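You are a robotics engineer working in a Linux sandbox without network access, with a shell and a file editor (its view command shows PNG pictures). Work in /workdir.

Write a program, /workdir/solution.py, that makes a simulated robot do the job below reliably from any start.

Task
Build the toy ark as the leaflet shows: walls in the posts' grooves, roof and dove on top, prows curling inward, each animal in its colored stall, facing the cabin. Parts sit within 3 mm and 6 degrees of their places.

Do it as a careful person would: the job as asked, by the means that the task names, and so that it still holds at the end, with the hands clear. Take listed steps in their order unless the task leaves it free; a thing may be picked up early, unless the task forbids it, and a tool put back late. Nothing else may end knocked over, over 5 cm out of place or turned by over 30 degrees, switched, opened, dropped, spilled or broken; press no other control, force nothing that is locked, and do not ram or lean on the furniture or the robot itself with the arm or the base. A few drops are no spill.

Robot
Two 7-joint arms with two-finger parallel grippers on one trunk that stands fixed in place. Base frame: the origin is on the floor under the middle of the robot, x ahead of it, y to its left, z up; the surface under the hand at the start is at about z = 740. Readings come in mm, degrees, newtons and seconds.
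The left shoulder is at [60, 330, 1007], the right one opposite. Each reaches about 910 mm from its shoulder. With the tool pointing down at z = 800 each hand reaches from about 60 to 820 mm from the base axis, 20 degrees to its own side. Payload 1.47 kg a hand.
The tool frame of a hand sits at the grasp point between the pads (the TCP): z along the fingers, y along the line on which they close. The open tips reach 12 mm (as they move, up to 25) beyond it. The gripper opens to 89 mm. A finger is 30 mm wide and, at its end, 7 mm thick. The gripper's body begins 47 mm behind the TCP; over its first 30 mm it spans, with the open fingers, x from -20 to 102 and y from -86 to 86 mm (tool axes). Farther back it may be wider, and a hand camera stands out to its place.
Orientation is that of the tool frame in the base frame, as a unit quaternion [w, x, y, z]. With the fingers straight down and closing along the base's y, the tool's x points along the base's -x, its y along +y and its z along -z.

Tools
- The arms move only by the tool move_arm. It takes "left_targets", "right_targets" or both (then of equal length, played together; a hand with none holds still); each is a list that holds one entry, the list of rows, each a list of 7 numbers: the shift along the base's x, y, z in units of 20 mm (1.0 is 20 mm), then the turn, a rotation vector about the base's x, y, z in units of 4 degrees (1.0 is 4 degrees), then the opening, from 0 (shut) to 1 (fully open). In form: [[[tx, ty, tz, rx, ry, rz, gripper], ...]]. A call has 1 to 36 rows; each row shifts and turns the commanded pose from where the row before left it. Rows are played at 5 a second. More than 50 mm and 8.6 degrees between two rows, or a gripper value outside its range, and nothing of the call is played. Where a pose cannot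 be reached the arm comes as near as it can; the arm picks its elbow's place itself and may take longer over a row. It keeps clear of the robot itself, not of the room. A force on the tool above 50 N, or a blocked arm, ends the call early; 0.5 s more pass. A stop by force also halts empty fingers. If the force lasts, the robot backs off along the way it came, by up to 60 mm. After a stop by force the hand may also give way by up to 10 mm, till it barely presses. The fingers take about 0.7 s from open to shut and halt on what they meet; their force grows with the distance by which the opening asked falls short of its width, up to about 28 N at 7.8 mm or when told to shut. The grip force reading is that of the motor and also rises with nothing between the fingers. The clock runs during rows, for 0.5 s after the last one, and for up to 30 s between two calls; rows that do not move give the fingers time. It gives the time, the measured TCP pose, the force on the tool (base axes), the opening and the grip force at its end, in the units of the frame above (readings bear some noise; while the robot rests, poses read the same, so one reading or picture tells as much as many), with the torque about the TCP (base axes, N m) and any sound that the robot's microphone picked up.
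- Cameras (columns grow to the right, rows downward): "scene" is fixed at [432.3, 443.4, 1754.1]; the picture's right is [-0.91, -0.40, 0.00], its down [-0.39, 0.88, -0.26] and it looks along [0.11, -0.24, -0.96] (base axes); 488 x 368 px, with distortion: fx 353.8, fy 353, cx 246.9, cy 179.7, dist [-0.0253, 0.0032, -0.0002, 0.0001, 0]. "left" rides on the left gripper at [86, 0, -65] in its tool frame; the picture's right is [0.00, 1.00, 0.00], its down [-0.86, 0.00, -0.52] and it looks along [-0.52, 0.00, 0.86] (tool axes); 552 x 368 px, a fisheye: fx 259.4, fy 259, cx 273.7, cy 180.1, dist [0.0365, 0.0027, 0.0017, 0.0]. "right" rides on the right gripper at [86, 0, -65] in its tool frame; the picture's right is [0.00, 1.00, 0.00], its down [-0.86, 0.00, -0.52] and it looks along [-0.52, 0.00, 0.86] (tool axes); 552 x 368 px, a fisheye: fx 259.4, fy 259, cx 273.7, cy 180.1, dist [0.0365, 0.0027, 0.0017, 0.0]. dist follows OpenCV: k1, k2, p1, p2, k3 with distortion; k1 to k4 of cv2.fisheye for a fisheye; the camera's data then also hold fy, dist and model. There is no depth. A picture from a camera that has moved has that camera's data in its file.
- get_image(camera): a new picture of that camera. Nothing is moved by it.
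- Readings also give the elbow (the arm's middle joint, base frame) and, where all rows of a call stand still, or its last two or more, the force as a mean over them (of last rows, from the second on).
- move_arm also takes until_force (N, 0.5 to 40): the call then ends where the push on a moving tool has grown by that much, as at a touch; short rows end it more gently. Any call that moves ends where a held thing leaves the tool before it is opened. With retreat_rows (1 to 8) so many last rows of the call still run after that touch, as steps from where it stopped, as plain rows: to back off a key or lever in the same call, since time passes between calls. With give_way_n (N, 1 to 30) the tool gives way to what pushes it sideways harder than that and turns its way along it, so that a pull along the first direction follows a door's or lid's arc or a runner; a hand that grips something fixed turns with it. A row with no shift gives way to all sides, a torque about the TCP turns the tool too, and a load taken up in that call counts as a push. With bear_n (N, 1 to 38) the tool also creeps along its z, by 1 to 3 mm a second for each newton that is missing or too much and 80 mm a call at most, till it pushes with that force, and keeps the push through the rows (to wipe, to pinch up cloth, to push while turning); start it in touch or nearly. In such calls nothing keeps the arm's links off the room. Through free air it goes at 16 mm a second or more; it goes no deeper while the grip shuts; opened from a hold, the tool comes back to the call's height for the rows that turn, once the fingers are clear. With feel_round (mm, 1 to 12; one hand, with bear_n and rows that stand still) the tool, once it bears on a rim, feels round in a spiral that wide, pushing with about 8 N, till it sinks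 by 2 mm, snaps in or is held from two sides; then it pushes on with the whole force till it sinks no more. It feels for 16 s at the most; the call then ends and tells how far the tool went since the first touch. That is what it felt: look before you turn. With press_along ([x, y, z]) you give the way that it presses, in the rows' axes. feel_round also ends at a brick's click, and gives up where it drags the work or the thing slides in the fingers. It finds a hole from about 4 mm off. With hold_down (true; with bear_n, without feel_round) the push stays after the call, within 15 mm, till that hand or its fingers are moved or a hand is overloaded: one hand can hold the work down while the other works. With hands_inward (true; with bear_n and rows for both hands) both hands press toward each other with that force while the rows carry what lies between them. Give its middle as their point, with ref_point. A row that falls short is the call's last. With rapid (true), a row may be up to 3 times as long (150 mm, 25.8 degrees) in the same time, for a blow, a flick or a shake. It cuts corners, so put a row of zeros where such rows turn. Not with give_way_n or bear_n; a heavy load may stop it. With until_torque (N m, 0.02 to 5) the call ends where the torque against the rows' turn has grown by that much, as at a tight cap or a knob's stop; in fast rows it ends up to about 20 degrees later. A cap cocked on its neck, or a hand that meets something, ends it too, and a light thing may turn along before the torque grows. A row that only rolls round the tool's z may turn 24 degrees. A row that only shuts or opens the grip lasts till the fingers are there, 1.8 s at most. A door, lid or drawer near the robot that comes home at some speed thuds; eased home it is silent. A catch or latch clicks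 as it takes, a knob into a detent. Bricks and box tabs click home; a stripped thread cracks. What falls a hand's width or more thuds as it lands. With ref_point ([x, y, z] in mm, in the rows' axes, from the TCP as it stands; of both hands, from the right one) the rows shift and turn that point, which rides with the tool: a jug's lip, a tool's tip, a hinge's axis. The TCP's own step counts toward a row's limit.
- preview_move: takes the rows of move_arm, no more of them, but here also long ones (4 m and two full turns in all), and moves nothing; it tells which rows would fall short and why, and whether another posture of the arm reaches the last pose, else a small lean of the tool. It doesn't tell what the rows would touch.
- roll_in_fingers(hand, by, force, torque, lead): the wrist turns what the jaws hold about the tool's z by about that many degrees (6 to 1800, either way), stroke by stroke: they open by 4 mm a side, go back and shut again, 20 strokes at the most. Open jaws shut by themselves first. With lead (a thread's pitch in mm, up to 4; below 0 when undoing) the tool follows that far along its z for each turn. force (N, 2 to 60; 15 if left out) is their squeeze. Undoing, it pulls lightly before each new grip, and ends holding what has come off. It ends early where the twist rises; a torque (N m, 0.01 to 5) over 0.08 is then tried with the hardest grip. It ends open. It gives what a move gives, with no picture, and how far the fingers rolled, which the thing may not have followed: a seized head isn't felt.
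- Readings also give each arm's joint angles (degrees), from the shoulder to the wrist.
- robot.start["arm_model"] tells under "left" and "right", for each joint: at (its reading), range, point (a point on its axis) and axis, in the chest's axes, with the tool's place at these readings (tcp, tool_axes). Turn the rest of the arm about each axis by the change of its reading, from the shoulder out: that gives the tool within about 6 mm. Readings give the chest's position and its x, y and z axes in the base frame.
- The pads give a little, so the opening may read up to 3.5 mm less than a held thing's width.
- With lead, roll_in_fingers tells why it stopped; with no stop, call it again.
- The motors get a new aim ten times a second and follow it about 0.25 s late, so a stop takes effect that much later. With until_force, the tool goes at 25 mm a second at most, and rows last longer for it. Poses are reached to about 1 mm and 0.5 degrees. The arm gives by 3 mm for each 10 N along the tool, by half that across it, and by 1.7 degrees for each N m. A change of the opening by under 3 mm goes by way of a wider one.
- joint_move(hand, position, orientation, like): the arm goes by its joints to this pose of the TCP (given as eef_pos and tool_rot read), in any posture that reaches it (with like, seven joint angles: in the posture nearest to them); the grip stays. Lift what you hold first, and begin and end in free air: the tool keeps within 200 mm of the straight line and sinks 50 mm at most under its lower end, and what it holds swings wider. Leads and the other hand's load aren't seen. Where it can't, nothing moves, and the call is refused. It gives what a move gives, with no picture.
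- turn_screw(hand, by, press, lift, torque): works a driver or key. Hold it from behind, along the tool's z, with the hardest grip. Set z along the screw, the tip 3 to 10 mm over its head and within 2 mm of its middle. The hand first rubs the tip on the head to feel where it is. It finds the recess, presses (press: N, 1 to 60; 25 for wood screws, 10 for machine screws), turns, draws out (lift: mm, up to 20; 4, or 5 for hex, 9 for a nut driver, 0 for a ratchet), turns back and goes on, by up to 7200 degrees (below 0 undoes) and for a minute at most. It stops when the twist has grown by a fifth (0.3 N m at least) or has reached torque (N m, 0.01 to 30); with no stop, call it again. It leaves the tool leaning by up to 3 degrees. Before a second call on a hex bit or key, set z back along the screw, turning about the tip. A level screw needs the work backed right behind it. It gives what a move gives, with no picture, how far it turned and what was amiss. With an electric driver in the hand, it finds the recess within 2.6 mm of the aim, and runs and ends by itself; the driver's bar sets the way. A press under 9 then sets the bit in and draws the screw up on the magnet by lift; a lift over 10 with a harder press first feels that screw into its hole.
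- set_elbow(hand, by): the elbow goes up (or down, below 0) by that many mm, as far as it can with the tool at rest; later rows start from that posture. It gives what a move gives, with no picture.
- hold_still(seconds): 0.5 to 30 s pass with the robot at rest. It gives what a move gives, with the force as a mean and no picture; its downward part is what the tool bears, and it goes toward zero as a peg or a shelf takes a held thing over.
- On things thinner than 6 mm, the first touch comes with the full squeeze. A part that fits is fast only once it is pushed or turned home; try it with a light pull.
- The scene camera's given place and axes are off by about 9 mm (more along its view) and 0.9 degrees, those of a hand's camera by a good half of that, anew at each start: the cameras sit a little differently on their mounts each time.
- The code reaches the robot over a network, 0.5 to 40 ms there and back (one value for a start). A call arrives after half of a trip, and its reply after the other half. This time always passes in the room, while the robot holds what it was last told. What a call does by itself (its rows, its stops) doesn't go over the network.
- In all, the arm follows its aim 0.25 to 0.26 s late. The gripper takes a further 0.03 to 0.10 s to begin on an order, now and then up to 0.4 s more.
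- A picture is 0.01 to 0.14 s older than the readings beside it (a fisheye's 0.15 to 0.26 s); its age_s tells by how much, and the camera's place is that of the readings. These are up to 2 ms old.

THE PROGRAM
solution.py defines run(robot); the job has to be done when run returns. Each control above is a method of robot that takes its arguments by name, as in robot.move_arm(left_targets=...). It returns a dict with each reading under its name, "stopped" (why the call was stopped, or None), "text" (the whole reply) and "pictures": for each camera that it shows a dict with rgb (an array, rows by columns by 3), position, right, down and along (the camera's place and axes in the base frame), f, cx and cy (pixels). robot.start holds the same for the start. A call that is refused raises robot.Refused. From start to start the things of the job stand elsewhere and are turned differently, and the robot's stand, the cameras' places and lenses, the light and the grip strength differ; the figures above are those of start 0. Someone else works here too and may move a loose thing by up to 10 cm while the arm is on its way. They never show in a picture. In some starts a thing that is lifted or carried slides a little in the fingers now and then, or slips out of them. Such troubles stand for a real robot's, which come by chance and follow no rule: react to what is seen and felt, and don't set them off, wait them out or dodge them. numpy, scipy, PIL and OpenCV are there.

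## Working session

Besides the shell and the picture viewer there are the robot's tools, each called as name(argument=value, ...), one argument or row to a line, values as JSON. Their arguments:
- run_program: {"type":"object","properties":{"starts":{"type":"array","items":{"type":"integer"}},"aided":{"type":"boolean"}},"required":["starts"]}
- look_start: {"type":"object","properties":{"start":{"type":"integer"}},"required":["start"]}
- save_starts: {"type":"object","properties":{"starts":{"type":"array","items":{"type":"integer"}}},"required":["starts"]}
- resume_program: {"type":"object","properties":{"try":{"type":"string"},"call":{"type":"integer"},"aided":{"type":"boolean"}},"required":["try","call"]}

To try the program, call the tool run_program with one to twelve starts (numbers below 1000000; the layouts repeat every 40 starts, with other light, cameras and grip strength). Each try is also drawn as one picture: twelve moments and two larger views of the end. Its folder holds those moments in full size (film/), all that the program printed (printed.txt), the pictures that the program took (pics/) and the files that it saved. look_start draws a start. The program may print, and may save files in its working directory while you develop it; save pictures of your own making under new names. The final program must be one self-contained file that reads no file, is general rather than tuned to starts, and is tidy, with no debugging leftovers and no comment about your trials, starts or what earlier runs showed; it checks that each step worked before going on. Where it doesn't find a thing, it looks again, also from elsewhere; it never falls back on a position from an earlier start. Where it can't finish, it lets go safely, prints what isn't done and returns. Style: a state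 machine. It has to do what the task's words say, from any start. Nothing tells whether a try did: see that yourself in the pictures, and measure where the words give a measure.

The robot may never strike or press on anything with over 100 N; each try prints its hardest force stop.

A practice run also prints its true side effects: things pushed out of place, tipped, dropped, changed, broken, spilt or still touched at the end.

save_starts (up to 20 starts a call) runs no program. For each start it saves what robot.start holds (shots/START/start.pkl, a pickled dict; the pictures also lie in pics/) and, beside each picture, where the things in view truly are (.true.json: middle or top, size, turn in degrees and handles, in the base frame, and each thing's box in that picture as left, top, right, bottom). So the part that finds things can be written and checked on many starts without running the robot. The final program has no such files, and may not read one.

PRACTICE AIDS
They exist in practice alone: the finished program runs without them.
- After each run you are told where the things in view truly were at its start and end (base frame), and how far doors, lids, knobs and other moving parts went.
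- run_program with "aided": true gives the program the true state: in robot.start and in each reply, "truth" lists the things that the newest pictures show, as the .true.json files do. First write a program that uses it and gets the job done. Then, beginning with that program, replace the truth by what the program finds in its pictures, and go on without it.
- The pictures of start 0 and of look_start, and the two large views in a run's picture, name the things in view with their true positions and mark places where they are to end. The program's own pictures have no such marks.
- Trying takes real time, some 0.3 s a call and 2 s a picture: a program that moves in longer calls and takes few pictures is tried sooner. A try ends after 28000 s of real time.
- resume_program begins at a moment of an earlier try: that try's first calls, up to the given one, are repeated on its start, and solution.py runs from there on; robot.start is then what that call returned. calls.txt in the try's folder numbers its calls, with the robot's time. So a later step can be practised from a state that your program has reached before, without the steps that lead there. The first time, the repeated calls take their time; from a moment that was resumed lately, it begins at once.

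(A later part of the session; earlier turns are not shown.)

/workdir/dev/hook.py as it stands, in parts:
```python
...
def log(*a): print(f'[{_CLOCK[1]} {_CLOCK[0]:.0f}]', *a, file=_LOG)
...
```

run_program(
  starts=[26,2,5,9],
  aided=true,
)

```text
start 26: the program ran to its end; ended at 1141 s after 660 calls; force stops 0; side effects: none; picture: runs/022_start26/film.png
truly, at the start (base frame, mm): ark hull middle [684.0, 38.0, 767.0], turned 84.0 degrees; grooved post middle [578.0, 398.0, 783.0], turned -63.0 degrees; grooved post middle [478.0, 391.0, 783.0], turned -7.0 degrees; grooved post middle [568.0, 444.0, 783.0], turned 5.0 degrees; grooved post middle [464.0, 282.0, 783.0], turned 65.0 degrees; door wall middle [675.0, 346.0, 782.0], turned 0.0 degrees; window wall middle [675.0, 422.0, 782.0], turned 0.0 degrees; end wall middle [675.0, 384.0, 782.0], turned 0.0 degrees; end wall middle [675.0, 308.0, 782.0], turned 0.0 degrees; ark roof middle [831.0, -304.0, 765.0], turned -74.0 degrees; curled prow middle [487.0, -299.0, 781.0], turned -90.0 degrees; curled prow middle [603.0, -299.0, 781.0], turned -90.0 degrees; wooden dove middle [551.0, -101.0, 765.0], turned -53.0 degrees; wooden sheep middle [804.0, 315.0, 759.0], turned -145.0 degrees; wooden sheep middle [476.0, -367.0, 759.0], turned -57.0 degrees; wooden giraffe middle [540.0, -43.0, 780.0], turned 123.0 degrees
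truly, at the end (base frame, mm): ark hull middle [685.0, 38.0, 767.0], turned 85.0 degrees; grooved post middle [644.0, -14.0, 823.0], turned 175.0 degrees; grooved post middle [716.0, -21.0, 823.0], turned -95.0 degrees; grooved post middle [654.0, 96.0, 823.0], turned 85.0 degrees; window wall middle [649.0, 41.0, 830.0], turned 85.0 degrees; end wall middle [680.0, -17.0, 830.0], turned 175.0 degrees; ark roof middle [685.0, 38.0, 883.0], turned 84.0 degrees; curled prow middle [703.0, 222.0, 815.0], turned 85.0 degrees; curled prow middle [668.0, -148.0, 815.0], turned -96.0 degrees; wooden dove middle [685.0, 37.0, 919.0], turned 85.0 degrees; wooden sheep middle [692.0, -107.0, 806.0], turned 85.0 degrees; wooden sheep middle [651.0, -102.0, 806.0], turned 85.0 degrees; wooden giraffe middle [697.0, -59.0, 827.0], turned 85.0 degrees; wooden giraffe middle [656.0, -55.0, 827.0], turned 85.0 degrees; wooden elephant middle [716.0, 131.0, 811.0], turned -95.0 degrees; wooden elephant middle [673.0, 135.0, 811.0], turned -96.0 degrees
The ark is built.

start 2: the program ran to its end; ended at 2283 s after 1726 calls; force stops 0; side effects: none; picture: runs/022_start2/film.png
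truly, at the start (base frame, mm): ark hull middle [699.0, -13.0, 767.0], turned -87.0 degrees; grooved post middle [482.0, 364.0, 783.0], turned -91.0 degrees; grooved post middle [531.0, 233.0, 783.0], turned 14.0 degrees; grooved post middle [569.0, 378.0, 783.0], turned 14.0 degrees; grooved post middle [475.0, 323.0, 783.0], turned 65.0 degrees; door wall middle [675.0, 296.0, 782.0], turned 0.0 degrees; window wall middle [675.0, 372.0, 782.0], turned 0.0 degrees; end wall middle [675.0, 334.0, 782.0], turned 0.0 degrees; end wall middle [675.0, 258.0, 782.0], turned 0.0 degrees; ark roof middle [735.0, -331.0, 765.0], turned 157.0 degrees; curled prow middle [487.0, -349.0, 781.0], turned -90.0 degrees; curled prow middle [603.0, -349.0, 781.0], turned -90.0 degrees; wooden dove middle [523.0, -398.0, 765.0], turned 162.0 degrees; wooden sheep middle [567.0, 174.0, 759.0], turned -167.0 degrees; wooden sheep middle [566.0, -276.0, 759.0], turned 55.0 degrees; wooden giraffe middle [527.0, 284.0, 780.0], turned -107.0 degrees
truly, at the end (base frame, mm): ark hull middle [699.0, -13.0, 767.0], turned -87.0 degrees; grooved post middle [482.0, 364.0, 783.0], turned -91.0 degrees; grooved post middle [531.0, 233.0, 783.0], turned 14.0 degrees; grooved post middle [569.0, 378.0, 783.0], turned 14.0 degrees; grooved post middle [475.0, 323.0, 783.0], turned 65.0 degrees; door wall middle [675.0, 296.0, 782.0], turned 0.0 degrees; window wall middle [675.0, 372.0, 782.0], turned 0.0 degrees; end wall middle [675.0, 334.0, 782.0], turned 0.0 degrees; end wall middle [675.0, 258.0, 782.0], turned 0.0 degrees; ark roof middle [735.0, -331.0, 765.0], turned 157.0 degrees; curled prow middle [487.0, -349.0, 781.0], turned -90.0 degrees; curled prow middle [603.0, -349.0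, 781.0], turned -90.0 degrees; wooden dove middle [523.0, -398.0, 765.0], turned 162.0 degrees; wooden sheep middle [567.0, 174.0, 759.0], turned -167.0 degrees; wooden sheep middle [566.0, -276.0, 759.0], turned 55.0 degrees; wooden giraffe middle [527.0, 284.0, 780.0], turned -107.0 degrees
survey: 1.001123595505618 is not a number from 0 to 1
survey: 1.001123595505618 is not a number from 0 to 1
survey: 1.001123595505618 is not a number from 0 to 1
survey: 1.001123595505618 is not a number from 0 to 1
survey: 1.001123595505618 is not a number from 0 to 1
survey: 1.001123595505618 is not a number from 0 to 1
survey: 1.001123595505618 is not a number from 0 to 1
survey: 1.001123595505618 is not a number from 0 to 1
survey: 1.001123595505618 is not a number from 0 to 1
survey: 1.001123595505618 is not a number from 0 to 1
survey: 1.001123595505618 is not a number from 0 to 1
survey: 1.001123595505618 is not a number from 0 to 1
survey: 1.001123595505618 is not a number from 0 to 1
survey: 1.001123595505618 is not a number from 0 to 1
survey: 1.001123595505618 is not a number from 0 to 1
survey: 1.001123595505618 is not a number from 0 to 1
survey: 1.001123595505618 is not a number from 0 to 1
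survey: 1.001123595505618 is not a number from 0 to 1
survey: 1.001123595505618 is not a number from 0 to 1
survey: 1.001123595505618 is not a number from 0 to 1
survey: 1.001123595505618 is not a number from 0 to 1
survey: 1.001123595505618 is not a number from 0 to 1
survey: 1.001123595505618 is not a number from 0 to 1
survey: 1.001123595505618 is not a number from 0 to 1
survey: 1.001123595505618 is not a number from 0 to 1
survey: 1.001123595505618 is not a number from 0 to 1
survey: 1.001123595505618 is not a number from 0 to 1
survey: 1.001123595505618 is not a number from 0 to 1
survey: 1.001123595505618 is not a number from 0 to 1
survey: 1.001123595505618 is not a number from 0 to 1
survey: 1.001123595505618 is not a number from 0 to 1
survey: 1.001123595505618 is not a number from 0 to 1
survey: 1.001123595505618 is not a number from 0 to 1
survey: 1.001123595505618 is not a number from 0 to 1
survey: 1.001123595505618 is not a number from 0 to 1
survey: 1.001123595505618 is not a number from 0 to 1
survey: 1.001123595505618 is not a number from 0 to 1
survey: 1.001123595505618 is not a number from 0 to 1
survey: 1.001123595505618 is not a number from 0 to 1
survey: 1.001123595505618 is not a number from 0 to 1
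survey: 1.001123595505618 is not a number from 0 to 1
finish: 1.001123595505618 is not a number from 0 to 1
Not done: 4 x post, 1 x window wall, 1 x door wall, 2 x end wall, 2 x elephant, 2 x giraffe, 2 x lion, 2 x sheep, 2 x prow, 1 x roof, 1 x dove

start 5: the program ran to its end; ended at 2257 s after 1726 calls; force stops 0; side effects: none; picture: runs/022_start5/film.png
truly, at the start (base frame, mm): ark hull middle [679.0, 11.0, 767.0], turned -90.0 degrees; grooved post middle [443.0, 365.0, 783.0], turned -83.0 degrees; grooved post middle [474.0, 253.0, 783.0], turned -4.0 degrees; grooved post middle [558.0, 258.0, 783.0], turned -31.0 degrees; grooved post middle [565.0, 327.0, 783.0], turned 61.0 degrees; door wall middle [675.0, 296.0, 782.0], turned 0.0 degrees; window wall middle [675.0, 372.0, 782.0], turned 0.0 degrees; end wall middle [675.0, 334.0, 782.0], turned 0.0 degrees; end wall middle [675.0, 258.0, 782.0], turned 0.0 degrees; ark roof middle [764.0, -330.0, 765.0], turned 42.0 degrees; curled prow middle [487.0, -349.0, 781.0], turned -90.0 degrees; curled prow middle [603.0, -349.0, 781.0], turned -90.0 degrees; wooden dove middle [521.0, -287.0, 765.0], turned -17.0 degrees; wooden sheep middle [504.0, 66.0, 759.0], turned -60.0 degrees; wooden sheep middle [457.0, -136.0, 759.0], turned 176.0 degrees; wooden giraffe middle [777.0, -29.0, 780.0], turned 86.0 degrees
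truly, at the end (base frame, mm): ark hull middle [679.0, 11.0, 767.0], turned -90.0 degrees; grooved post middle [443.0, 365.0, 783.0], turned -83.0 degrees; grooved post middle [474.0, 253.0, 783.0], turned -4.0 degrees; grooved post middle [558.0, 258.0, 783.0], turned -31.0 degrees; grooved post middle [565.0, 327.0, 783.0], turned 61.0 degrees; door wall middle [675.0, 296.0, 782.0], turned 0.0 degrees; window wall middle [675.0, 372.0, 782.0], turned 0.0 degrees; end wall middle [675.0, 334.0, 782.0], turned 0.0 degrees; end wall middle [675.0, 258.0, 782.0], turned 0.0 degrees; ark roof middle [764.0, -330.0, 765.0], turned 42.0 degrees; curled prow middle [487.0, -349.0, 781.0], turned -90.0 degrees; curled prow middle [603.0, -349.0, 781.0], turned -90.0 degrees; wooden dove middle [521.0, -287.0, 765.0], turned -17.0 degrees; wooden sheep middle [504.0, 66.0, 759.0], turned -60.0 degrees; wooden sheep middle [457.0, -136.0, 759.0], turned 176.0 degrees; wooden giraffe middle [777.0, -29.0, 780.0], turned 86.0 degrees
survey: 1.001123595505618 is not a number from 0 to 1
survey: 1.001123595505618 is not a number from 0 to 1
survey: 1.001123595505618 is not a number from 0 to 1
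survey: 1.001123595505618 is not a number from 0 to 1
survey: 1.001123595505618 is not a number from 0 to 1
survey: 1.001123595505618 is not a number from 0 to 1
survey: 1.001123595505618 is not a number from 0 to 1
survey: 1.001123595505618 is not a number from 0 to 1
survey: 1.001123595505618 is not a number from 0 to 1
survey: 1.001123595505618 is not a number from 0 to 1
survey: 1.001123595505618 is not a number from 0 to 1
survey: 1.001123595505618 is not a number from 0 to 1
survey: 1.001123595505618 is not a number from 0 to 1
survey: 1.001123595505618 is not a number from 0 to 1
survey: 1.001123595505618 is not a number from 0 to 1
survey: 1.001123595505618 is not a number from 0 to 1
survey: 1.001123595505618 is not a number from 0 to 1
survey: 1.001123595505618 is not a number from 0 to 1
survey: 1.001123595505618 is not a number from 0 to 1
survey: 1.001123595505618 is not a number from 0 to 1
survey: 1.001123595505618 is not a number from 0 to 1
survey: 1.001123595505618 is not a number from 0 to 1
survey: 1.001123595505618 is not a number from 0 to 1
survey: 1.001123595505618 is not a number from 0 to 1
survey: 1.001123595505618 is not a number from 0 to 1
survey: 1.001123595505618 is not a number from 0 to 1
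survey: 1.001123595505618 is not a number from 0 to 1
survey: 1.001123595505618 is not a number from 0 to 1
survey: 1.001123595505618 is not a number from 0 to 1
survey: 1.001123595505618 is not a number from 0 to 1
survey: 1.001123595505618 is not a number from 0 to 1
survey: 1.001123595505618 is not a number from 0 to 1
survey: 1.001123595505618 is not a number from 0 to 1
survey: 1.001123595505618 is not a number from 0 to 1
survey: 1.001123595505618 is not a number from 0 to 1
survey: 1.001123595505618 is not a number from 0 to 1
survey: 1.001123595505618 is not a number from 0 to 1
survey: 1.001123595505618 is not a number from 0 to 1
survey: 1.001123595505618 is not a number from 0 to 1
survey: 1.001123595505618 is not a number from 0 to 1
survey: 1.001123595505618 is not a number from 0 to 1
finish: 1.001123595505618 is not a number from 0 to 1
Not done: 4 x post, 1 x window wall, 1 x door wall, 2 x end wall, 2 x elephant, 2 x giraffe, 2 x lion, 2 x sheep, 2 x prow, 1 x roof, 1 x dove

start 9: the program ran to its end; ended at 2325 s after 1424 calls; force stops 0; side effects: none; picture: runs/022_start9/film.png
truly, at the start (base frame, mm): ark hull middle [683.0, 46.0, 767.0], turned -88.0 degrees; grooved post middle [575.0, 360.0, 783.0], turned -110.0 degrees; grooved post middle [459.0, 316.0, 783.0], turned -19.0 degrees; grooved post middle [465.0, 403.0, 783.0], turned -6.0 degrees; grooved post middle [495.0, 254.0, 783.0], turned 78.0 degrees; door wall middle [675.0, 346.0, 782.0], turned 0.0 degrees; window wall middle [675.0, 422.0, 782.0], turned 0.0 degrees; end wall middle [675.0, 384.0, 782.0], turned 0.0 degrees; end wall middle [675.0, 308.0, 782.0], turned 0.0 degrees; ark roof middle [873.0, -230.0, 765.0], turned -53.0 degrees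; curled prow middle [487.0, -299.0, 781.0], turned -90.0 degrees; curled prow middle [603.0, -299.0, 781.0], turned -90.0 degrees; wooden dove middle [530.0, -356.0, 765.0], turned 20.0 degrees; wooden sheep middle [538.0, 437.0, 759.0], turned -151.0 degrees; wooden sheep middle [481.0, -209.0, 759.0], turned 74.0 degrees; wooden giraffe middle [543.0, -226.0, 780.0], turned -102.0 degrees
truly, at the end (base frame, mm): ark hull middle [686.0, 42.0, 767.0], turned -88.0 degrees; grooved post middle [648.0, 95.0, 823.0], turned 92.0 degrees; grooved post middle [720.0, 98.0, 823.0], turned 2.0 degrees; grooved post middle [724.0, -12.0, 823.0], turned -88.0 degrees; grooved post middle [653.0, -15.0, 823.0], turned -178.0 degrees; door wall middle [650.0, 40.0, 830.0], turned -87.0 degrees; window wall middle [722.0, 42.0, 830.0], turned -88.0 degrees; end wall middle [684.0, 96.0, 830.0], turned 2.0 degrees; end wall middle [688.0, -13.0, 830.0], turned -177.0 degrees; ark roof middle [873.0, -230.0, 765.0], turned -53.0 degrees; curled prow middle [679.0, 227.0, 815.0], turned 92.0 degrees; curled prow middle [693.0, -144.0, 815.0], turned -88.0 degrees; wooden dove middle [530.0, -356.0, 765.0], turned 20.0 degrees; wooden sheep middle [702.0, 185.0, 806.0], turned -88.0 degrees; wooden sheep middle [660.0, 183.0, 806.0], turned -88.0 degrees; wooden giraffe middle [704.0, 137.0, 827.0], turned -88.0 degrees
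transport: the left arm was stopped (left hand): the held thing left the tool; the commanded pose is now the measured one
transport: the left arm was stopped in row 3 (left hand): the held thing left the tool; the commanded pose is now the measured one
Not done: 1 x door wall, 1 x end wall, 1 x prow, 1 x roof, 1 x dove
```

```bash
cd /workdir; cat > tools/lg.sh <<'EOF'
#!/bin/bash
# condensed log
grep -v "^\[[0-9 ]*\]     [a-z]" /workdir/runs/$1*/log.txt | sed -E 's/ +/ /g; s/\[ /[/g; s/ \]/]/g; s/up \[-?0\. -?0\. 1\.\]//; s/ confirm / /' | cut -c1-${2:-150}
EOF
chmod +x tools/lg.sh; tools/lg.sh 022_start9 | grep -v -E "glide|rub|approach .* True|picked|align hull True 1.[789]|release .* True 1.[5-9]" | head -190
```

```text
[0 0] state survey
[78 109] survey cpu 19 missing []
[78 109] [array([3.33, 2.4 , 1.87, -0.07, -0.5 , -0.4]), array([0.76, 1.21, -2.58, -0.59, -0.19, 0.11])]
[78 109] ===== left post [465. 402.6 739.8] yaw -6.1  cost 2.4 lean 12 12 -> [721. -8. 780.] tool [-0. -5. 76.]
[93 149] inhand 0.68 152 [-1.27 0.04 0.79 0.11 0.35 -0.03] px 0.6 TRUE [-1.2 -0. 0.4] yaw 0 tilt 0
[99 158] seated at [-0.48 0.2 0.19 -0.12 0.13 -0.06] F [0.2 -0.3 -0.4]
[103 163] ===== left post [459. 316.5 739.8] yaw -19.4  cost 1.6 lean 12 12 -> [717. 102. 780.] tool [-2. -0. 76.]
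[118 191] inhand 0.74 115 [-2.17 0.04 1.62 0.02 1.42 0.02] px 0.8 TRUE [0.8 0.1 0.1] yaw 0 tilt 0
[124 201] seated at [-0.11 -0.74 -0.11 0.25 0.05 -0.18] F [0.3 1.3 0.3]
[128 206] ===== left post [574.9 360.2 739.8] yaw -110.4  cost 1.2 lean 0 0 -> [645. 100. 780.] tool [-0. 1. 73.]
[143 231] inhand 0.73 97 [-0.67 0.05 1.98 -0.08 -0.29 0.01] px 1.6 TRUE [-0.4 0.4 -1.6] yaw 0 tilt 0
[156 254] seated at [-0.26 -1.2 1.21 -0.35 -0.33 0.2] F [-0.6 3. 5.1]
[160 259] ===== left post [495.5 253.7 739.8] yaw 77.7  cost 1.4 lean 0 0 -> [649. -10. 780.] tool [1. -0. 73.]
[175 284] inhand 0.72 140 [-2.17 0.06 1.56 0.05 0.79 0.03] px 0.7 TRUE [0.3 0.2 -0.3] yaw 0 tilt 0
[182 296] seated at [-0.53 0.94 0.21 0. -0.38 -0.17] F [0.3 -0.6 0.7]
[186 301] ===== left window wall [675. 422.6 745.8] yaw 0.2 up [-0. -0.01 1.] cost 2.6 lean 12 12 -> [720. 47. 794.] tool [-18. -0. 60.]
[201 327] inhand 0.70 64 [-0.76 0.04 1.33 0.03 -0.21 -0.01] px 0.8 TRUE [-0.2 0.6 0.2] yaw -0 tilt 0
[206 336] seated at [-0.2 0.7 0.27 -0.09 -0.12 0.3] F [-0.3 0.5 0.5]
[210 341] ===== left door wall [675. 346.3 745.9] yaw 0.0 up [-0. -0.01 1.] cost 0.9 lean 0 0 -> [648. 44. 794.] tool [-0. -0. 58.]
[225 374] inhand 0.62 78 [-0.66 0.08 2.33 -0. -1.35 0.11] px 1.9 TRUE [-0.3 -0.5 -4.8] yaw -0 tilt 1
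[237 397] seated at [-0.68 0.77 5.19 0.08 -0.18 0.09] F [-0.2 0.3 4.2]
[241 403] ===== left door wall [649.1 44.7 799.] yaw -87.6 up [0. 0.01 1.] cost 0.8 lean 1 0 -> [648. 44. 794.] tool [-0. -0. 58.]
[256 422] inhand 0.73 77 [-0.88 0.08 1.63 0.05 -2.12 0.16] px 2.2 TRUE [-0. -0.2 -5.2] yaw -0 tilt 0
[268 445] seated at [0.07 1.3 5.27 0.16 -0.31 0.06] F [-2.1 0.6 4.7]
[272 450] release door wall True 1.47 [-0.07 0.06 -0.01 -0.21 -0.59 0.07] TRUE [0. -0.9 -4.5] yaw -0 tilt 0
[272 450] ===== left door wall [650. 43.3 799.1] yaw -87.7 up [0. 0.02 1.] cost 0.8 lean 1 0 -> [649. 43. 794.] tool [-0. -0. 58.]
[287 470] inhand 0.70 77 [-1.17 0.09 2.47 0.01 -1.24 0.13] px 1.8 TRUE [0.3 -0.9 -5.2] yaw -0 tilt 1
[299 493] seated at [0.8 0.99 5.45 -0.09 -0.29 -0.06] F [-2.3 1.8 4.8]
[303 499] ===== left door wall [649.6 43.2 799.2] yaw -87.8 up [0.01 0.02 1.] cost 0.8 lean 1 0 -> [649. 44. 794.] tool [-0. -0. 58.]
[318 518] inhand 0.70 79 [-1.16 0.08 1.43 0.03 -1.67 0.15] px 1.9 TRUE [0.5 -1.2 -5.6] yaw -0 tilt 1
[330 540] seated at [0.49 1.39 5.63 -0.16 -0.17 -0.01] F [-2.6 0.5 4.3]
[334 546] release door wall True 1.44 [-0.07 -0.06 -0.01 0.33 -0.54 0.15] TRUE [0.1 -0.9 -4.9] yaw -0 tilt 0
[334 546] ===== left door wall [650.1 43.4 799.4] yaw -87.6 up [-0. 0.01 1.] cost 0.8 lean 1 0 -> [649. 44. 794.] tool [-0. -0. 58.]
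[349 565] inhand 0.69 78 [-1.01 0.09 2.75 0.04 -1.08 0.15] px 2.1 TRUE [0.5 -0.7 -5.4] yaw -0 tilt 1
[361 587] seated at [0.26 0.46 5.81 0.07 -0.2 0.16] F [-1.1 3.4 4.4]
[365 592] ===== left door wall [649.6 43.3 799.6] yaw -87.8 up [0. 0.01 1.] cost 0.8 lean 1 0 -> [649. 43. 794.] tool [-0. -0. 58.]
[380 612] inhand 0.64 77 [-1.28 0.08 0.97 0.02 -1.96 0.17] px 2.5 TRUE [-0.3 -1.2 -5.4] yaw -1 tilt 1
[392 634] seated at [0.23 0.26 5.88 0.16 -0.37 -0.04] F [0.1 0.4 4.]
[396 640] ===== left door wall [649.4 43.5 799.7] yaw -88.0 up [0. 0.01 1.] cost 0.8 lean 1 0 -> [649. 44. 794.] tool [-0. -0. 58.]
[411 659] inhand 0.70 77 [-1.19 0.07 1.47 0.01 -2.33 0.15] px 2.5 TRUE [0.4 -0.8 -5.4] yaw -0 tilt 0
[423 682] seated at [0.08 0.64 5.44 -0.16 -0.18 -0.05] F [-1.6 2.2 3.7]
[427 687] ===== left door wall [649.5 43.4 799.2] yaw -87.7 up [0.01 0.01 1.] cost 0.8 lean 1 0 -> [649. 43. 794.] tool [-0. -0. 58.]
[442 706] inhand 0.68 78 [-0.72 0.08 1.54 -0.01 -1.86 0.14] px 1.9 TRUE [0.5 -0.5 -5.1] yaw -0 tilt 0
[454 728] seated at [0.25 0.59 5.43 0.16 -0.28 -0.25] F [-0.3 0.6 4.3]
[458 734] ===== left door wall [649.3 43.2 799.2] yaw -87.9 up [0. 0.01 1.] cost 0.8 lean 0 0 -> [649. 43. 794.] tool [-0. -0. 58.]
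[470 750] inhand 0.72 78 [-1.08 0.09 2.59 0.04 -1.53 0.13] px 2.0 TRUE [0.1 -0.6 -5.1] yaw -0 tilt 0
[482 772] seated at [0.79 1.42 5.41 0.16 -0.09 0.02] F [-1.4 2.3 5.1]
[486 778] ===== left end wall [675.3 307.9 745.8] yaw 0.2  cost 1.8 lean 12 12 -> [687. -10. 794.] tool [3. -0. 70.]
[501 803] inhand 0.79 57 [-0.18 0.04 0.07 0.02 -0.88 0.03] px 1.1 TRUE [-0.6 0.2 0.3] yaw -0 tilt 0
[506 813] seated at [0.44 0.48 0.22 0.48 0.08 -0.04] F [0.3 1.1 0.5]
[510 818] ===== left end wall [674.8 384.2 745.8] yaw 0.2  cost 0.9 lean 0 0 -> [683. 100. 794.] tool [-0. -0. 58.]
[525 851] inhand 0.59 59 [0.28 0.05 1.51 0.04 -3.24 0.08] px 2.7 TRUE [0.1 0. -3.7] yaw -1 tilt 0
[537 874] seated at [-0.85 0.79 4.22 -0.12 -0.08 0.11] F [0.3 -0.4 3.8]
[541 879] ===== left end wall [682.1 100.3 798.] yaw 2.3 up [-0.01 0. 1.] cost 0.9 lean 1 0 -> [683. 100. 794.] tool [-0. -0. 58.]
[556 900] inhand 0.59 59 [-0.54 0.03 -1.16 -0.06 1.82 0.07] px 1.9 TRUE [0.7 -0. -10.4] yaw -1 tilt 1
[568 923] seated at [-0.3 -0.42 10.91 -0.01 -0.35 0.14] F [0.9 -0.9 3.8]
[572 928] release end wall True 1.34 [-0.02 0.12 -0.01 0.12 -0.05 0.07] TRUE [0.4 0.7 -10.2] yaw -1 tilt 0
[572 928] ===== left end wall [682.9 99.4 804.7] yaw 2.6 up [-0.01 -0. 1.] cost 0.9 lean 0 0 -> [683. 100. 794.] tool [-0. -0. 58.]
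[587 950] inhand 0.67 58 [-0.92 0.05 0.35 -0.01 0.07 0.09] px 0.9 TRUE [0.4 0.4 -10.8] yaw -0 tilt 0
[599 972] seated at [0.14 -0.78 10.9 -0.01 -0.05 -0.06] F [-0.6 1.2 3.2]
[603 977] release end wall True 1.39 [0.07 0.09 -0.01 -0.26 0.29 -0.14] TRUE [0.3 0.1 -10.2] yaw -0 tilt 0
[603 977] ===== left end wall [683.6 98.8 804.7] yaw 2.2  cost 0.9 lean 0 0 -> [683. 99. 794.] tool [-0. -0. 58.]
[618 996] inhand 0.54 59 [-1.2 0.04 -0.56 -0.03 1.55 0.06] px 1.9 TRUE [-0.4 0.1 -10.5] yaw -0 tilt 0
[630 1018] seated at [0.19 -0.5 10.69 0.12 0.15 -0.02] F [-1.1 1.3 5.5]
[634 1023] release end wall True 1.31 [-0.07 0.05 -0. -0.57 -0.29 0.29] TRUE [0. 0.1 -10.] yaw -1 tilt 0
[634 1023] ===== left end wall [683.1 98.6 804.5] yaw 2.6 up [-0. 0.01 1.] cost 0.9 lean 0 0 -> [683. 99. 794.] tool [-0. -0. 58.]
[649 1042] inhand 0.64 59 [-0.8 0.04 0.49 -0.05 -0.02 0.07] px 0.6 TRUE [-0.1 0.2 -10.3] yaw -0 tilt 0
[661 1063] seated at [1.45 -0.83 10.58 0.22 -0.16 -0.01] F [-2.9 1.4 7.1]
[665 1068] release end wall True 1.16 [0.06 0.1 -0. -0.41 0.2 -0.16] TRUE [-0.8 0. -9.9] yaw -0 tilt 0
[665 1068] ===== left end wall [684.7 98.8 804.4] yaw 2.1  cost 0.9 lean 0 0 -> [683. 100. 794.] tool [-0. -0. 58.]
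[680 1087] inhand 0.66 59 [-0.18 0.03 -0.39 -0.02 0.44 0.05] px 0.6 TRUE [-0.9 -0.3 -10.4] yaw -0 tilt 0
[692 1110] seated at [-0.38 -0.23 10.47 -0.23 -0.15 0.38] F [1. -0.8 4.8]
[696 1116] release end wall True 1.43 [0.04 -0.06 -0.01 -0.19 0.12 0.1] TRUE [-0.8 -0.2 -9.8] yaw 0 tilt 0
[696 1116] ===== left end wall [682.8 98.9 804.3] yaw 2.8 up [-0. 0.01 1.] cost 0.9 lean 0 0 -> [683. 99. 794.] tool [-0. -0. 58.]
[708 1131] inhand 0.58 60 [-0.02 0.03 -0.82 -0.01 0.71 0.05] px 1.0 TRUE [-0.3 -0.5 -10.] yaw -1 tilt 0
[720 1154] seated at [1.53 -0.41 10.35 -0.24 -0.24 0.11] F [-0.1 0.1 4.1]
[724 1159] release end wall True 1.24 [0.06 0.01 -0. -0.01 0.19 -0.13] TRUE [-0.9 -0. -9.6] yaw -0 tilt 0
[724 1159] ===== left end wall [685. 98.9 804.1] yaw 2.4  cost 0.9 lean 0 0 -> [683. 99. 794.] tool [-0. -0. 58.]
[739 1178] inhand 0.58 59 [0.07 0.03 0.38 -0.02 2.65 0.03] px 2.6 TRUE [-1.5 0.1 -9.3] yaw -1 tilt 0
[751 1200] seated at [-0.16 0.8 10.05 -0.01 -0.32 0.] F [2.9 1.1 4.3]
[755 1206] release end wall True 1.31 [0.02 0.1 -0.01 -0.46 0.06 0.16] TRUE [-1.1 -0.2 -9.3] yaw -1 tilt 0
[755 1206] ===== left end wall [683.3 99.9 803.8] yaw 2.6 up [-0. 0.01 1.] cost 0.9 lean 1 0 -> [683. 99. 794.] tool [-0. -0. 58.]
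[770 1225] inhand 0.59 59 [0.21 0.02 -0.7 -0.03 1.13 0.07] px 1.0 TRUE [-1.2 -0.3 -9.7] yaw -0 tilt 1
[782 1247] seated at [0.98 0.14 9.84 -0.01 -0.05 -0.07] F [-1.3 0.5 3.9]
[786 1253] release end wall True 1.14 [-0. -0.14 -0. -0.04 -0.06 -0.19] TRUE [-1.3 -0.2 -9.1] yaw -0 tilt 0
[786 1253] ===== right elephant [479.1 15.2 739.8] yaw -158.1  cost 1.5 lean 12 12 -> [711. -51. 787.] tool [-9. -0. 47.]
[802 1286] inhand 0.70 91 [1.41 0.02 -0.93 -0.03 -3.08 0.03] px 2.0 
[807 1293] seated at [0.1 -0.21 -0.33 -0.3 0.26 -0.02] F [0.3 -0.1 0.8]
[811 1298] release elephant True 1.31 [-0.03 -0.32 -0. -0.78 -0.39 0.12] 
[811 1298] ===== right elephant [438.4 149.9 739.8] yaw -61.1  cost 0.8 lean 0 0 -> [669. -53. 787.] tool [-6. -0. 44.]
[826 1326] align hull True -9.00 [0. 0. 0. 0. 0. 0.] TRUE [-1. 0.8 0.2] yaw -0 tilt 0
[826 1326] inhand 0.69 96 [-0.48 0.02 0.22 -0.02 -0.06 0.03] px 0.5 
[831 1334] seated at [0.48 -1.06 -0.83 -0.08 0.44 -0.24] F [-0.5 -0.6 0.5]
[835 1340] release elephant True 1.32 [0.38 -0.21 -0.01 0.73 0.32 0.32] 
[835 1340] ===== left giraffe [544. -225.1 739.8] yaw -101.6  cost 2.1 lean 12 12 -> [703. 141. 787.] tool [-14. -0. 51.]
[851 1372] align hull True 1.67 [-0.41 0.13 -0. -0. -0. 0.19] TRUE [-0.1 0.4 0.2] yaw 1 tilt 0
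[851 1372] inhand 0.70 91 [-0.31 0.07 0.27 -0.09 -2.03 -0.01] px 2.0 TRUE [-0.1 -0. 0.5] yaw 0 tilt 0
[856 1381] seated at [0.32 0.11 -0.56 -0.1 -0.19 0.06] F [0.3 1.4 0.5]
[860 1386] ===== right giraffe [654.4 -245.8 739.8] yaw 94.3  cost 7.4 lean 36 36 -> [661. 140. 787.] tool [4. -0. 74.]
[876 1419] inhand 0.66 104 [-0.67 0.01 -0.1 -0.03 1.69 -0.01] px 1.3 TRUE [42.6 1.1 -66.2] yaw 1 tilt 0
[883 1433] seated at [0.25 0.78 -0.17 0.24 0.31 -0.02] F [0.3 2.7 -0.3]
[887 1438] ===== right lion [488.4 91.4 739.8] yaw 161.2  cost 1.3 lean 0 0 -> [714. -98. 787.] tool [-6. -0. 42.]
[902 1467] inhand 0.80 92 [-0.62 0.03 -0.91 -0.03 0.99 -0.] px 1.4 
[923 1505] seated at [0.38 -0.89 2.77 -0.09 -0.43 0.14] F [-2.1 0.1 5.2]
[927 1510] ===== right lion [562.3 -83. 739.8] yaw 41.7  cost 0.9 lean 0 0 -> [671. -100. 787.] tool [-6. -0. 42.]
[942 1538] inhand 0.81 75 [-0.86 0.04 -0.54 -0.04 2.07 0.01] px 0.8 
[948 1547] seated at [0.81 -0.42 -0.66 0.15 -0.19 -0.02] F [-0.4 1.3 0.6]
[952 1552] ===== left sheep [539.4 437.1 739.8] yaw -149.8  cost 1.0 lean 0 0 -> [701. 188. 787.] tool [-6. -0. 41.]
[968 1583] align hull True 1.68 [0.32 -0.39 0. -0. 0. -0.2] TRUE [0.1 0.9 0.2] yaw 1 tilt 0
[968 1583] inhand 0.57 77 [0.58 0.04 -0.09 -0.06 -2.04 0.] px 1.1 TRUE [-0.4 0.6 0.2] yaw -0 tilt 0
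[973 1591] seated at [0.25 -0.92 -0.52 -0.08 0.1 -0.07] F [0.2 0.7 3.2]
[977 1596] ===== left sheep [480.9 -209.8 739.8] yaw 73.8  cost 1.0 lean 0 0 -> [659. 186. 787.] tool [-6. -0. 41.]
[989 1621] STOP joint_move stopped (left hand): the held thing left the tool; the commanded pose is now the measured one
[989 1621] TEXT joint_move stopped (left hand): the held thing left the tool; the commanded pose is now the measured one
[989 1621] SETBACK in transport transport: the left arm was stopped (left hand): the held thing left the tool; the commanded pose is now the measured 
[989 1621] state recover
[992 1625] state search
[1007 1644] search cpu 1 missing []
[1007 1644] ===== left sheep [513.6 -90.7 739.8] yaw 115.3  cost 1.0 lean 0 0 -> [659. 186. 787.] tool [-6. -0. 41.]
[1019 1671] STOP move_arm stopped in row 3 (left hand): the held thing left the tool; the commanded pose is now the measured one
[1019 1671] TEXT move_arm stopped in row 3 (left hand): the held thing left the tool; the commanded pose is now the measured one
[1019 1671] SETBACK in transport transport: the left arm was stopped in row 3 (left hand): the held thing left the tool; the commanded pose is now the
[1019 1671] state recover
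[1022 1674] state search
[1037 1694] search cpu 1 missing []
[1037 1694] ===== left sheep [515.3 -88.3 739.8] yaw 114.2  cost 1.0 lean 0 0 -> [659. 186. 787.] tool [-6. -0. 41.]
[1053 1727] align hull True -9.00 [0. -0. 0. 0. 0. -0.] TRUE [0.1 -0.1 0.2] yaw 1 tilt 0
[1053 1727] inhand 0.59 82 [0.3 0.07 0.86 -0.09 -2.61 -0.01] px 1.1 TRUE [-0.2 0.3 -0.] yaw -0 tilt 1
[1060 1739] seated at [0.17 1.43 0.06 0.25 0.29 -0.23] F [-0.9 1.3 -0.2]
[1064 1744] ===== right prow [603.5 -295.4 745.8] yaw -90.1 up [-0.01 0. 1.] cost 1.0 lean 0 0 -> [693. -139. 780.] tool [7. -0. 56.]
[1080 1774] align hull True -9.00 [0. -0. 0. 0. 0. -0.] TRUE [1.1 -0.1 0.2] yaw -0 tilt 0
[1080 1774] inhand 0.68 75 [-1.38 0.03 -0.11 -0.02 -0.44 0.01] px 2.3 TRUE [-0.2 0.2 -0.] yaw -0 tilt 1
[1087 1786] seated at [0.05 0.87 0.01 -0.16 0.09 0.26] F [0.2 -0.6 0.4]
[1091 1792] ===== left prow [487.2 -295.5 745.8] yaw -90.3 up [0. 0.01 1.] cost 2.3 lean 24 24 -> [678. 225. 780.] tool [1. -0. 60.]
[1107 1826] align hull True -9.00 [0. -0. 0. 0. 0. -0.] TRUE [1.1 0.9 0.2] yaw -0 tilt 0
[1107 1826] inhand 0.42 73 [-0.32 0.02 0.84 -0.01 2.52 0.01] px 2.6 TRUE [0.1 0.4 -8.7] yaw -0 tilt 2
[1120 1848] seated at [0.93 -1.82 8.59 -0.05 -0.21 -0.19] F [-2.5 -0.6 5.5]
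[1124 1854] ===== left prow [680.2 226.4 788.4] yaw 92.2 up [-0.01 0.03 1.] cost 1.0 lean 2 0 -> [678. 225. 780.] tool [7. -0. 56.]
[1139 1880] align hull True -9.00 [0. -0. 0. 0. 0. -0.] TRUE [1.1 0.9 0.2] yaw -0 tilt 0
[1139 1880] inhand 0.56 72 [0.01 0.03 1.98 -0.02 4.12 0.02] px 5.0 TRUE [0.4 -0.8 -8.5] yaw -0 tilt 2
[1153 1905] seated at [0.88 -1.36 8.65 0.24 -0.24 0.09] F [-1.8 2.7 4.1]
[1157 1910] release prow True 1.44 [-0.04 0.43 -0. 0.18 0.42 -0.02] TRUE [-0.5 -0.6 -7.8] yaw -0 tilt 0
[1157 1910] ===== left prow [679.4 225.8 788.4] yaw 92.4 up [0.01 0. 1.] cost 1.0 lean 0 0 -> [678. 225. 780.] tool [7. -0. 56.]
[1172 1933] align hull True -9.00 [0. -0. 0. 0. 0. -0.] TRUE [1.1 -0.1 0.2] yaw -0 tilt 0
[1172 1933] inhand 0.57 90 [1.09 0.02 1.42 -0. 2.81 0.01] px 5.2 TRUE [0.4 -0.4 -8.1] yaw -0 tilt 1
[1187 1960] seated at [-0.38 -1.32 8.68 -0.16 0. 0.09] F [-1.3 1.3 4.7]
[1191 1966] release prow True 1.43 [-0.08 0.39 -0.01 0.55 -0.26 -0.05] TRUE [-0.5 -0.1 -7.8] yaw -0 tilt 0
[1191 1966] ===== left prow [679.4 224.5 788.5] yaw 92.4 up [0.01 -0. 1.] cost 1.0 lean 0 0 -> [678. 225. 780.] tool [7. -0. 56.]
[1206 1987] align hull True -9.00 [0. -0. 0. 0. 0. -0.] TRUE [0.1 -0.1 0.2] yaw -0 tilt 0
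[1206 1987] inhand 0.47 90 [0.5 0.02 2. 0.01 2.95 0.] px 5.3 TRUE [0.5 0.3 -7.7] yaw -0 tilt 1
[1218 2006] seated at [0.18 0.56 8.33 -0.08 0.32 -0.07] F [-1.3 -0.9 4.1]
[1222 2012] release prow True 1.49 [-0.16 0.33 -0. 0.04 -0.55 0.01] TRUE [0.6 0.5 -7.5] yaw -0 tilt 0
[1222 2012] ===== left prow [677.6 224.9 788.1] yaw 92.3  cost 1.0 lean 0 0 -> [678. 225. 780.] tool [7. -0. 56.]
[1237 2034] align hull True -9.00 [0. -0. 0. 0. 0. -0.] TRUE [0.1 -0.1 0.2] yaw 1 tilt 0
[1237 2034] inhand 0.52 71 [0.36 0.01 1.47 0. 3.23 0.02] px 4.3 TRUE [0.6 -1. -7.3] yaw -0 tilt 1
[1250 2056] seated at [-0.42 -1.57 8.4 -0.08 -0.2 0.09] F [-1.1 2.1 4.8]
[1254 2062] release prow True 1.33 [-0.03 0.54 -0.01 -0.18 -0.14 -0.08] TRUE [0.8 -0. -7.6] yaw -0 tilt 0
[1254 2062] ===== left prow [679.5 224.5 788.2] yaw 92.3 up [-0. -0.01 1.] cost 1.0 lean 0 0 -> [678. 225. 780.] tool [7. -0. 56.]
[1269 2083] align hull True -9.00 [0. -0. 0. 0. 0. -0.] TRUE [0.1 -0.1 0.2] yaw -0 tilt 0
[1269 2083] inhand 0.51 85 [-0.88 0.01 1.51 0.02 4.84 0.] px 3.5 TRUE [0.2 -0.3 -8.1] yaw -0 tilt 0
[1283 2107] seated at [-0.91 -1.63 8.11 -0.08 -0.02 -0.39] F [-0.9 2.3 5.4]
[1287 2113] release prow True 1.35 [0.02 0.19 0. -0.04 0.77 0.05] TRUE [0.2 -0.2 -7.2] yaw 0 tilt 0
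[1287 2113] ===== left prow [680. 224.1 787.9] yaw 92.0 up [-0. 0.01 1.] cost 1.0 lean 1 0 -> [678. 225. 780.] tool [7. -0. 56.]
[1302 2134] align hull True -9.00 [0. -0. 0. 0. 0. -0.] TRUE [1.1 -1.1 0.2] yaw -0 tilt 0
[1302 2134] inhand 0.56 71 [0.49 0.03 2.12 -0.06 2.7 0.03] px 5.3 TRUE [-0.6 -1.3 -7.3] yaw -0 tilt 2
[1316 2159] seated at [-0.67 -1.84 8.1 0. 0.13 0.09] F [-1.8 0.6 4.8]
[1320 2164] release prow True 1.29 [-0.01 0.71 -0. 0.48 -0.19 -0.2] TRUE [0.2 0. -7.2] yaw -0 tilt 0
[1320 2164] ===== left prow [679.6 224.3 787.9] yaw 92.2 up [0.01 -0. 1.] cost 1.0 lean 0 0 -> [678. 225. 780.] tool [7. -0. 56.]
[1335 2185] align hull True -9.00 [0. -0. 0. 0. 0. -0.] TRUE [0.1 -1.1 0.2] yaw -0 tilt 0
[1335 2185] inhand 0.53 90 [-0.5 -0.01 3.02 -0.01 3.36 -0.] px 5.5 TRUE [0.3 -0.8 -7.6] yaw -0 tilt 1
[1348 2208] seated at [0.14 -0.58 7.91 -0.15 0.34 -0.07] F [-1.6 -0.5 4.8]
[1352 2213] release prow True 1.41 [0.05 0.62 0.01 0.31 0.87 -0.02] TRUE [0.6 -0.5 -7.] yaw -0 tilt 0
[1352 2213] ===== left prow [678.5 225.1 787.7] yaw 92.2 up [0. 0.02 1.] cost 1.0 lean 1 0 -> [678. 225. 780.] tool [7. -0. 56.]
[1367 2234] align hull True -9.00 [0. -0. 0. 0. 0. -0.] TRUE [-0.9 -1.1 0.2] yaw 1 tilt 0
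[1367 2234] inhand 0.50 90 [1.25 0.03 1.66 -0.01 1.98 0.01] px 5.5 TRUE [0.5 -1.6 -7.3] yaw -0 tilt 3
[1387 2269] seated at [-0.48 -0.73 7.86 -0.08 0.06 -0.07] F [-0.5 0.6 4.5]
[1391 2274] release prow True 1.30 [0.07 0.18 0. 0.44 1.13 -0.01] TRUE [-0.1 -2. -6.9] yaw -0 tilt 0
[1391 2274] state inspect
[1422 2313] inspect hull True 1.68 [1.5 0.34 0. -0. 0. -0.23] TRUE [-0.3 0.4 0.2] yaw -0 tilt 0
[1422 2313] inspect post True 1.77 [0.68 -0.15 0.05 0.36 -0.27 0.81] TRUE [0.4 -0. 0.2] yaw -1 tilt 0
[1422 2313] inspect post True 1.64 [-0.1 -1.12 0.12 -1.33 0.16 -0.8] TRUE [-0.6 -0.2 0.2] yaw 1 tilt 0
[1422 2313] inspect post True 1.60 [0.43 0.7 0.1 0.64 -0.13 0.01] TRUE [-0.3 0.1 0.2] yaw -0 tilt 0
[1422 2313] inspect post True 1.55 [-0.91 1.05 0.03 0.27 0.13 0.41] TRUE [-0.1 -0.1 0.2] yaw -0 tilt 0
[1422 2313] inspect window wall True 0.99 [0.2 -0.27 0.06 0.59 0.06 -0.72] TRUE [0.1 -0.6 0.6] yaw 0 tilt 0
[1422 2313] inspect end wall True 1.15 [-0.1 -0.31 0.11 0.28 -0.36 0.5] TRUE [-0.8 0.2 0.6] yaw 0 tilt 0
[1422 2313] inspect elephant True 1.27 [-0.45 -0.7 -0.02 -1.34 0.49 -0.23] 
[1422 2313] inspect elephant True 1.19 [0.05 0.83 -0.05 1.18 0.35 0.87] 
[1422 2313] inspect giraffe True 1.47 [-0.24 0.59 -0.09 0.87 0.33 -0.09] TRUE [41.5 1.1 -0.2] yaw 0 tilt 0
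[1422 2313] inspect giraffe True 1.35 [-0.34 -1.01 -0.08 -0.93 0.34 -0.37] TRUE [0.2 -0.8 -0.2] yaw 1 tilt 0
[1422 2313] inspect lion True 1.41 [0.45 -0.68 0.09 -1.09 -1.9 -0.1] 
```

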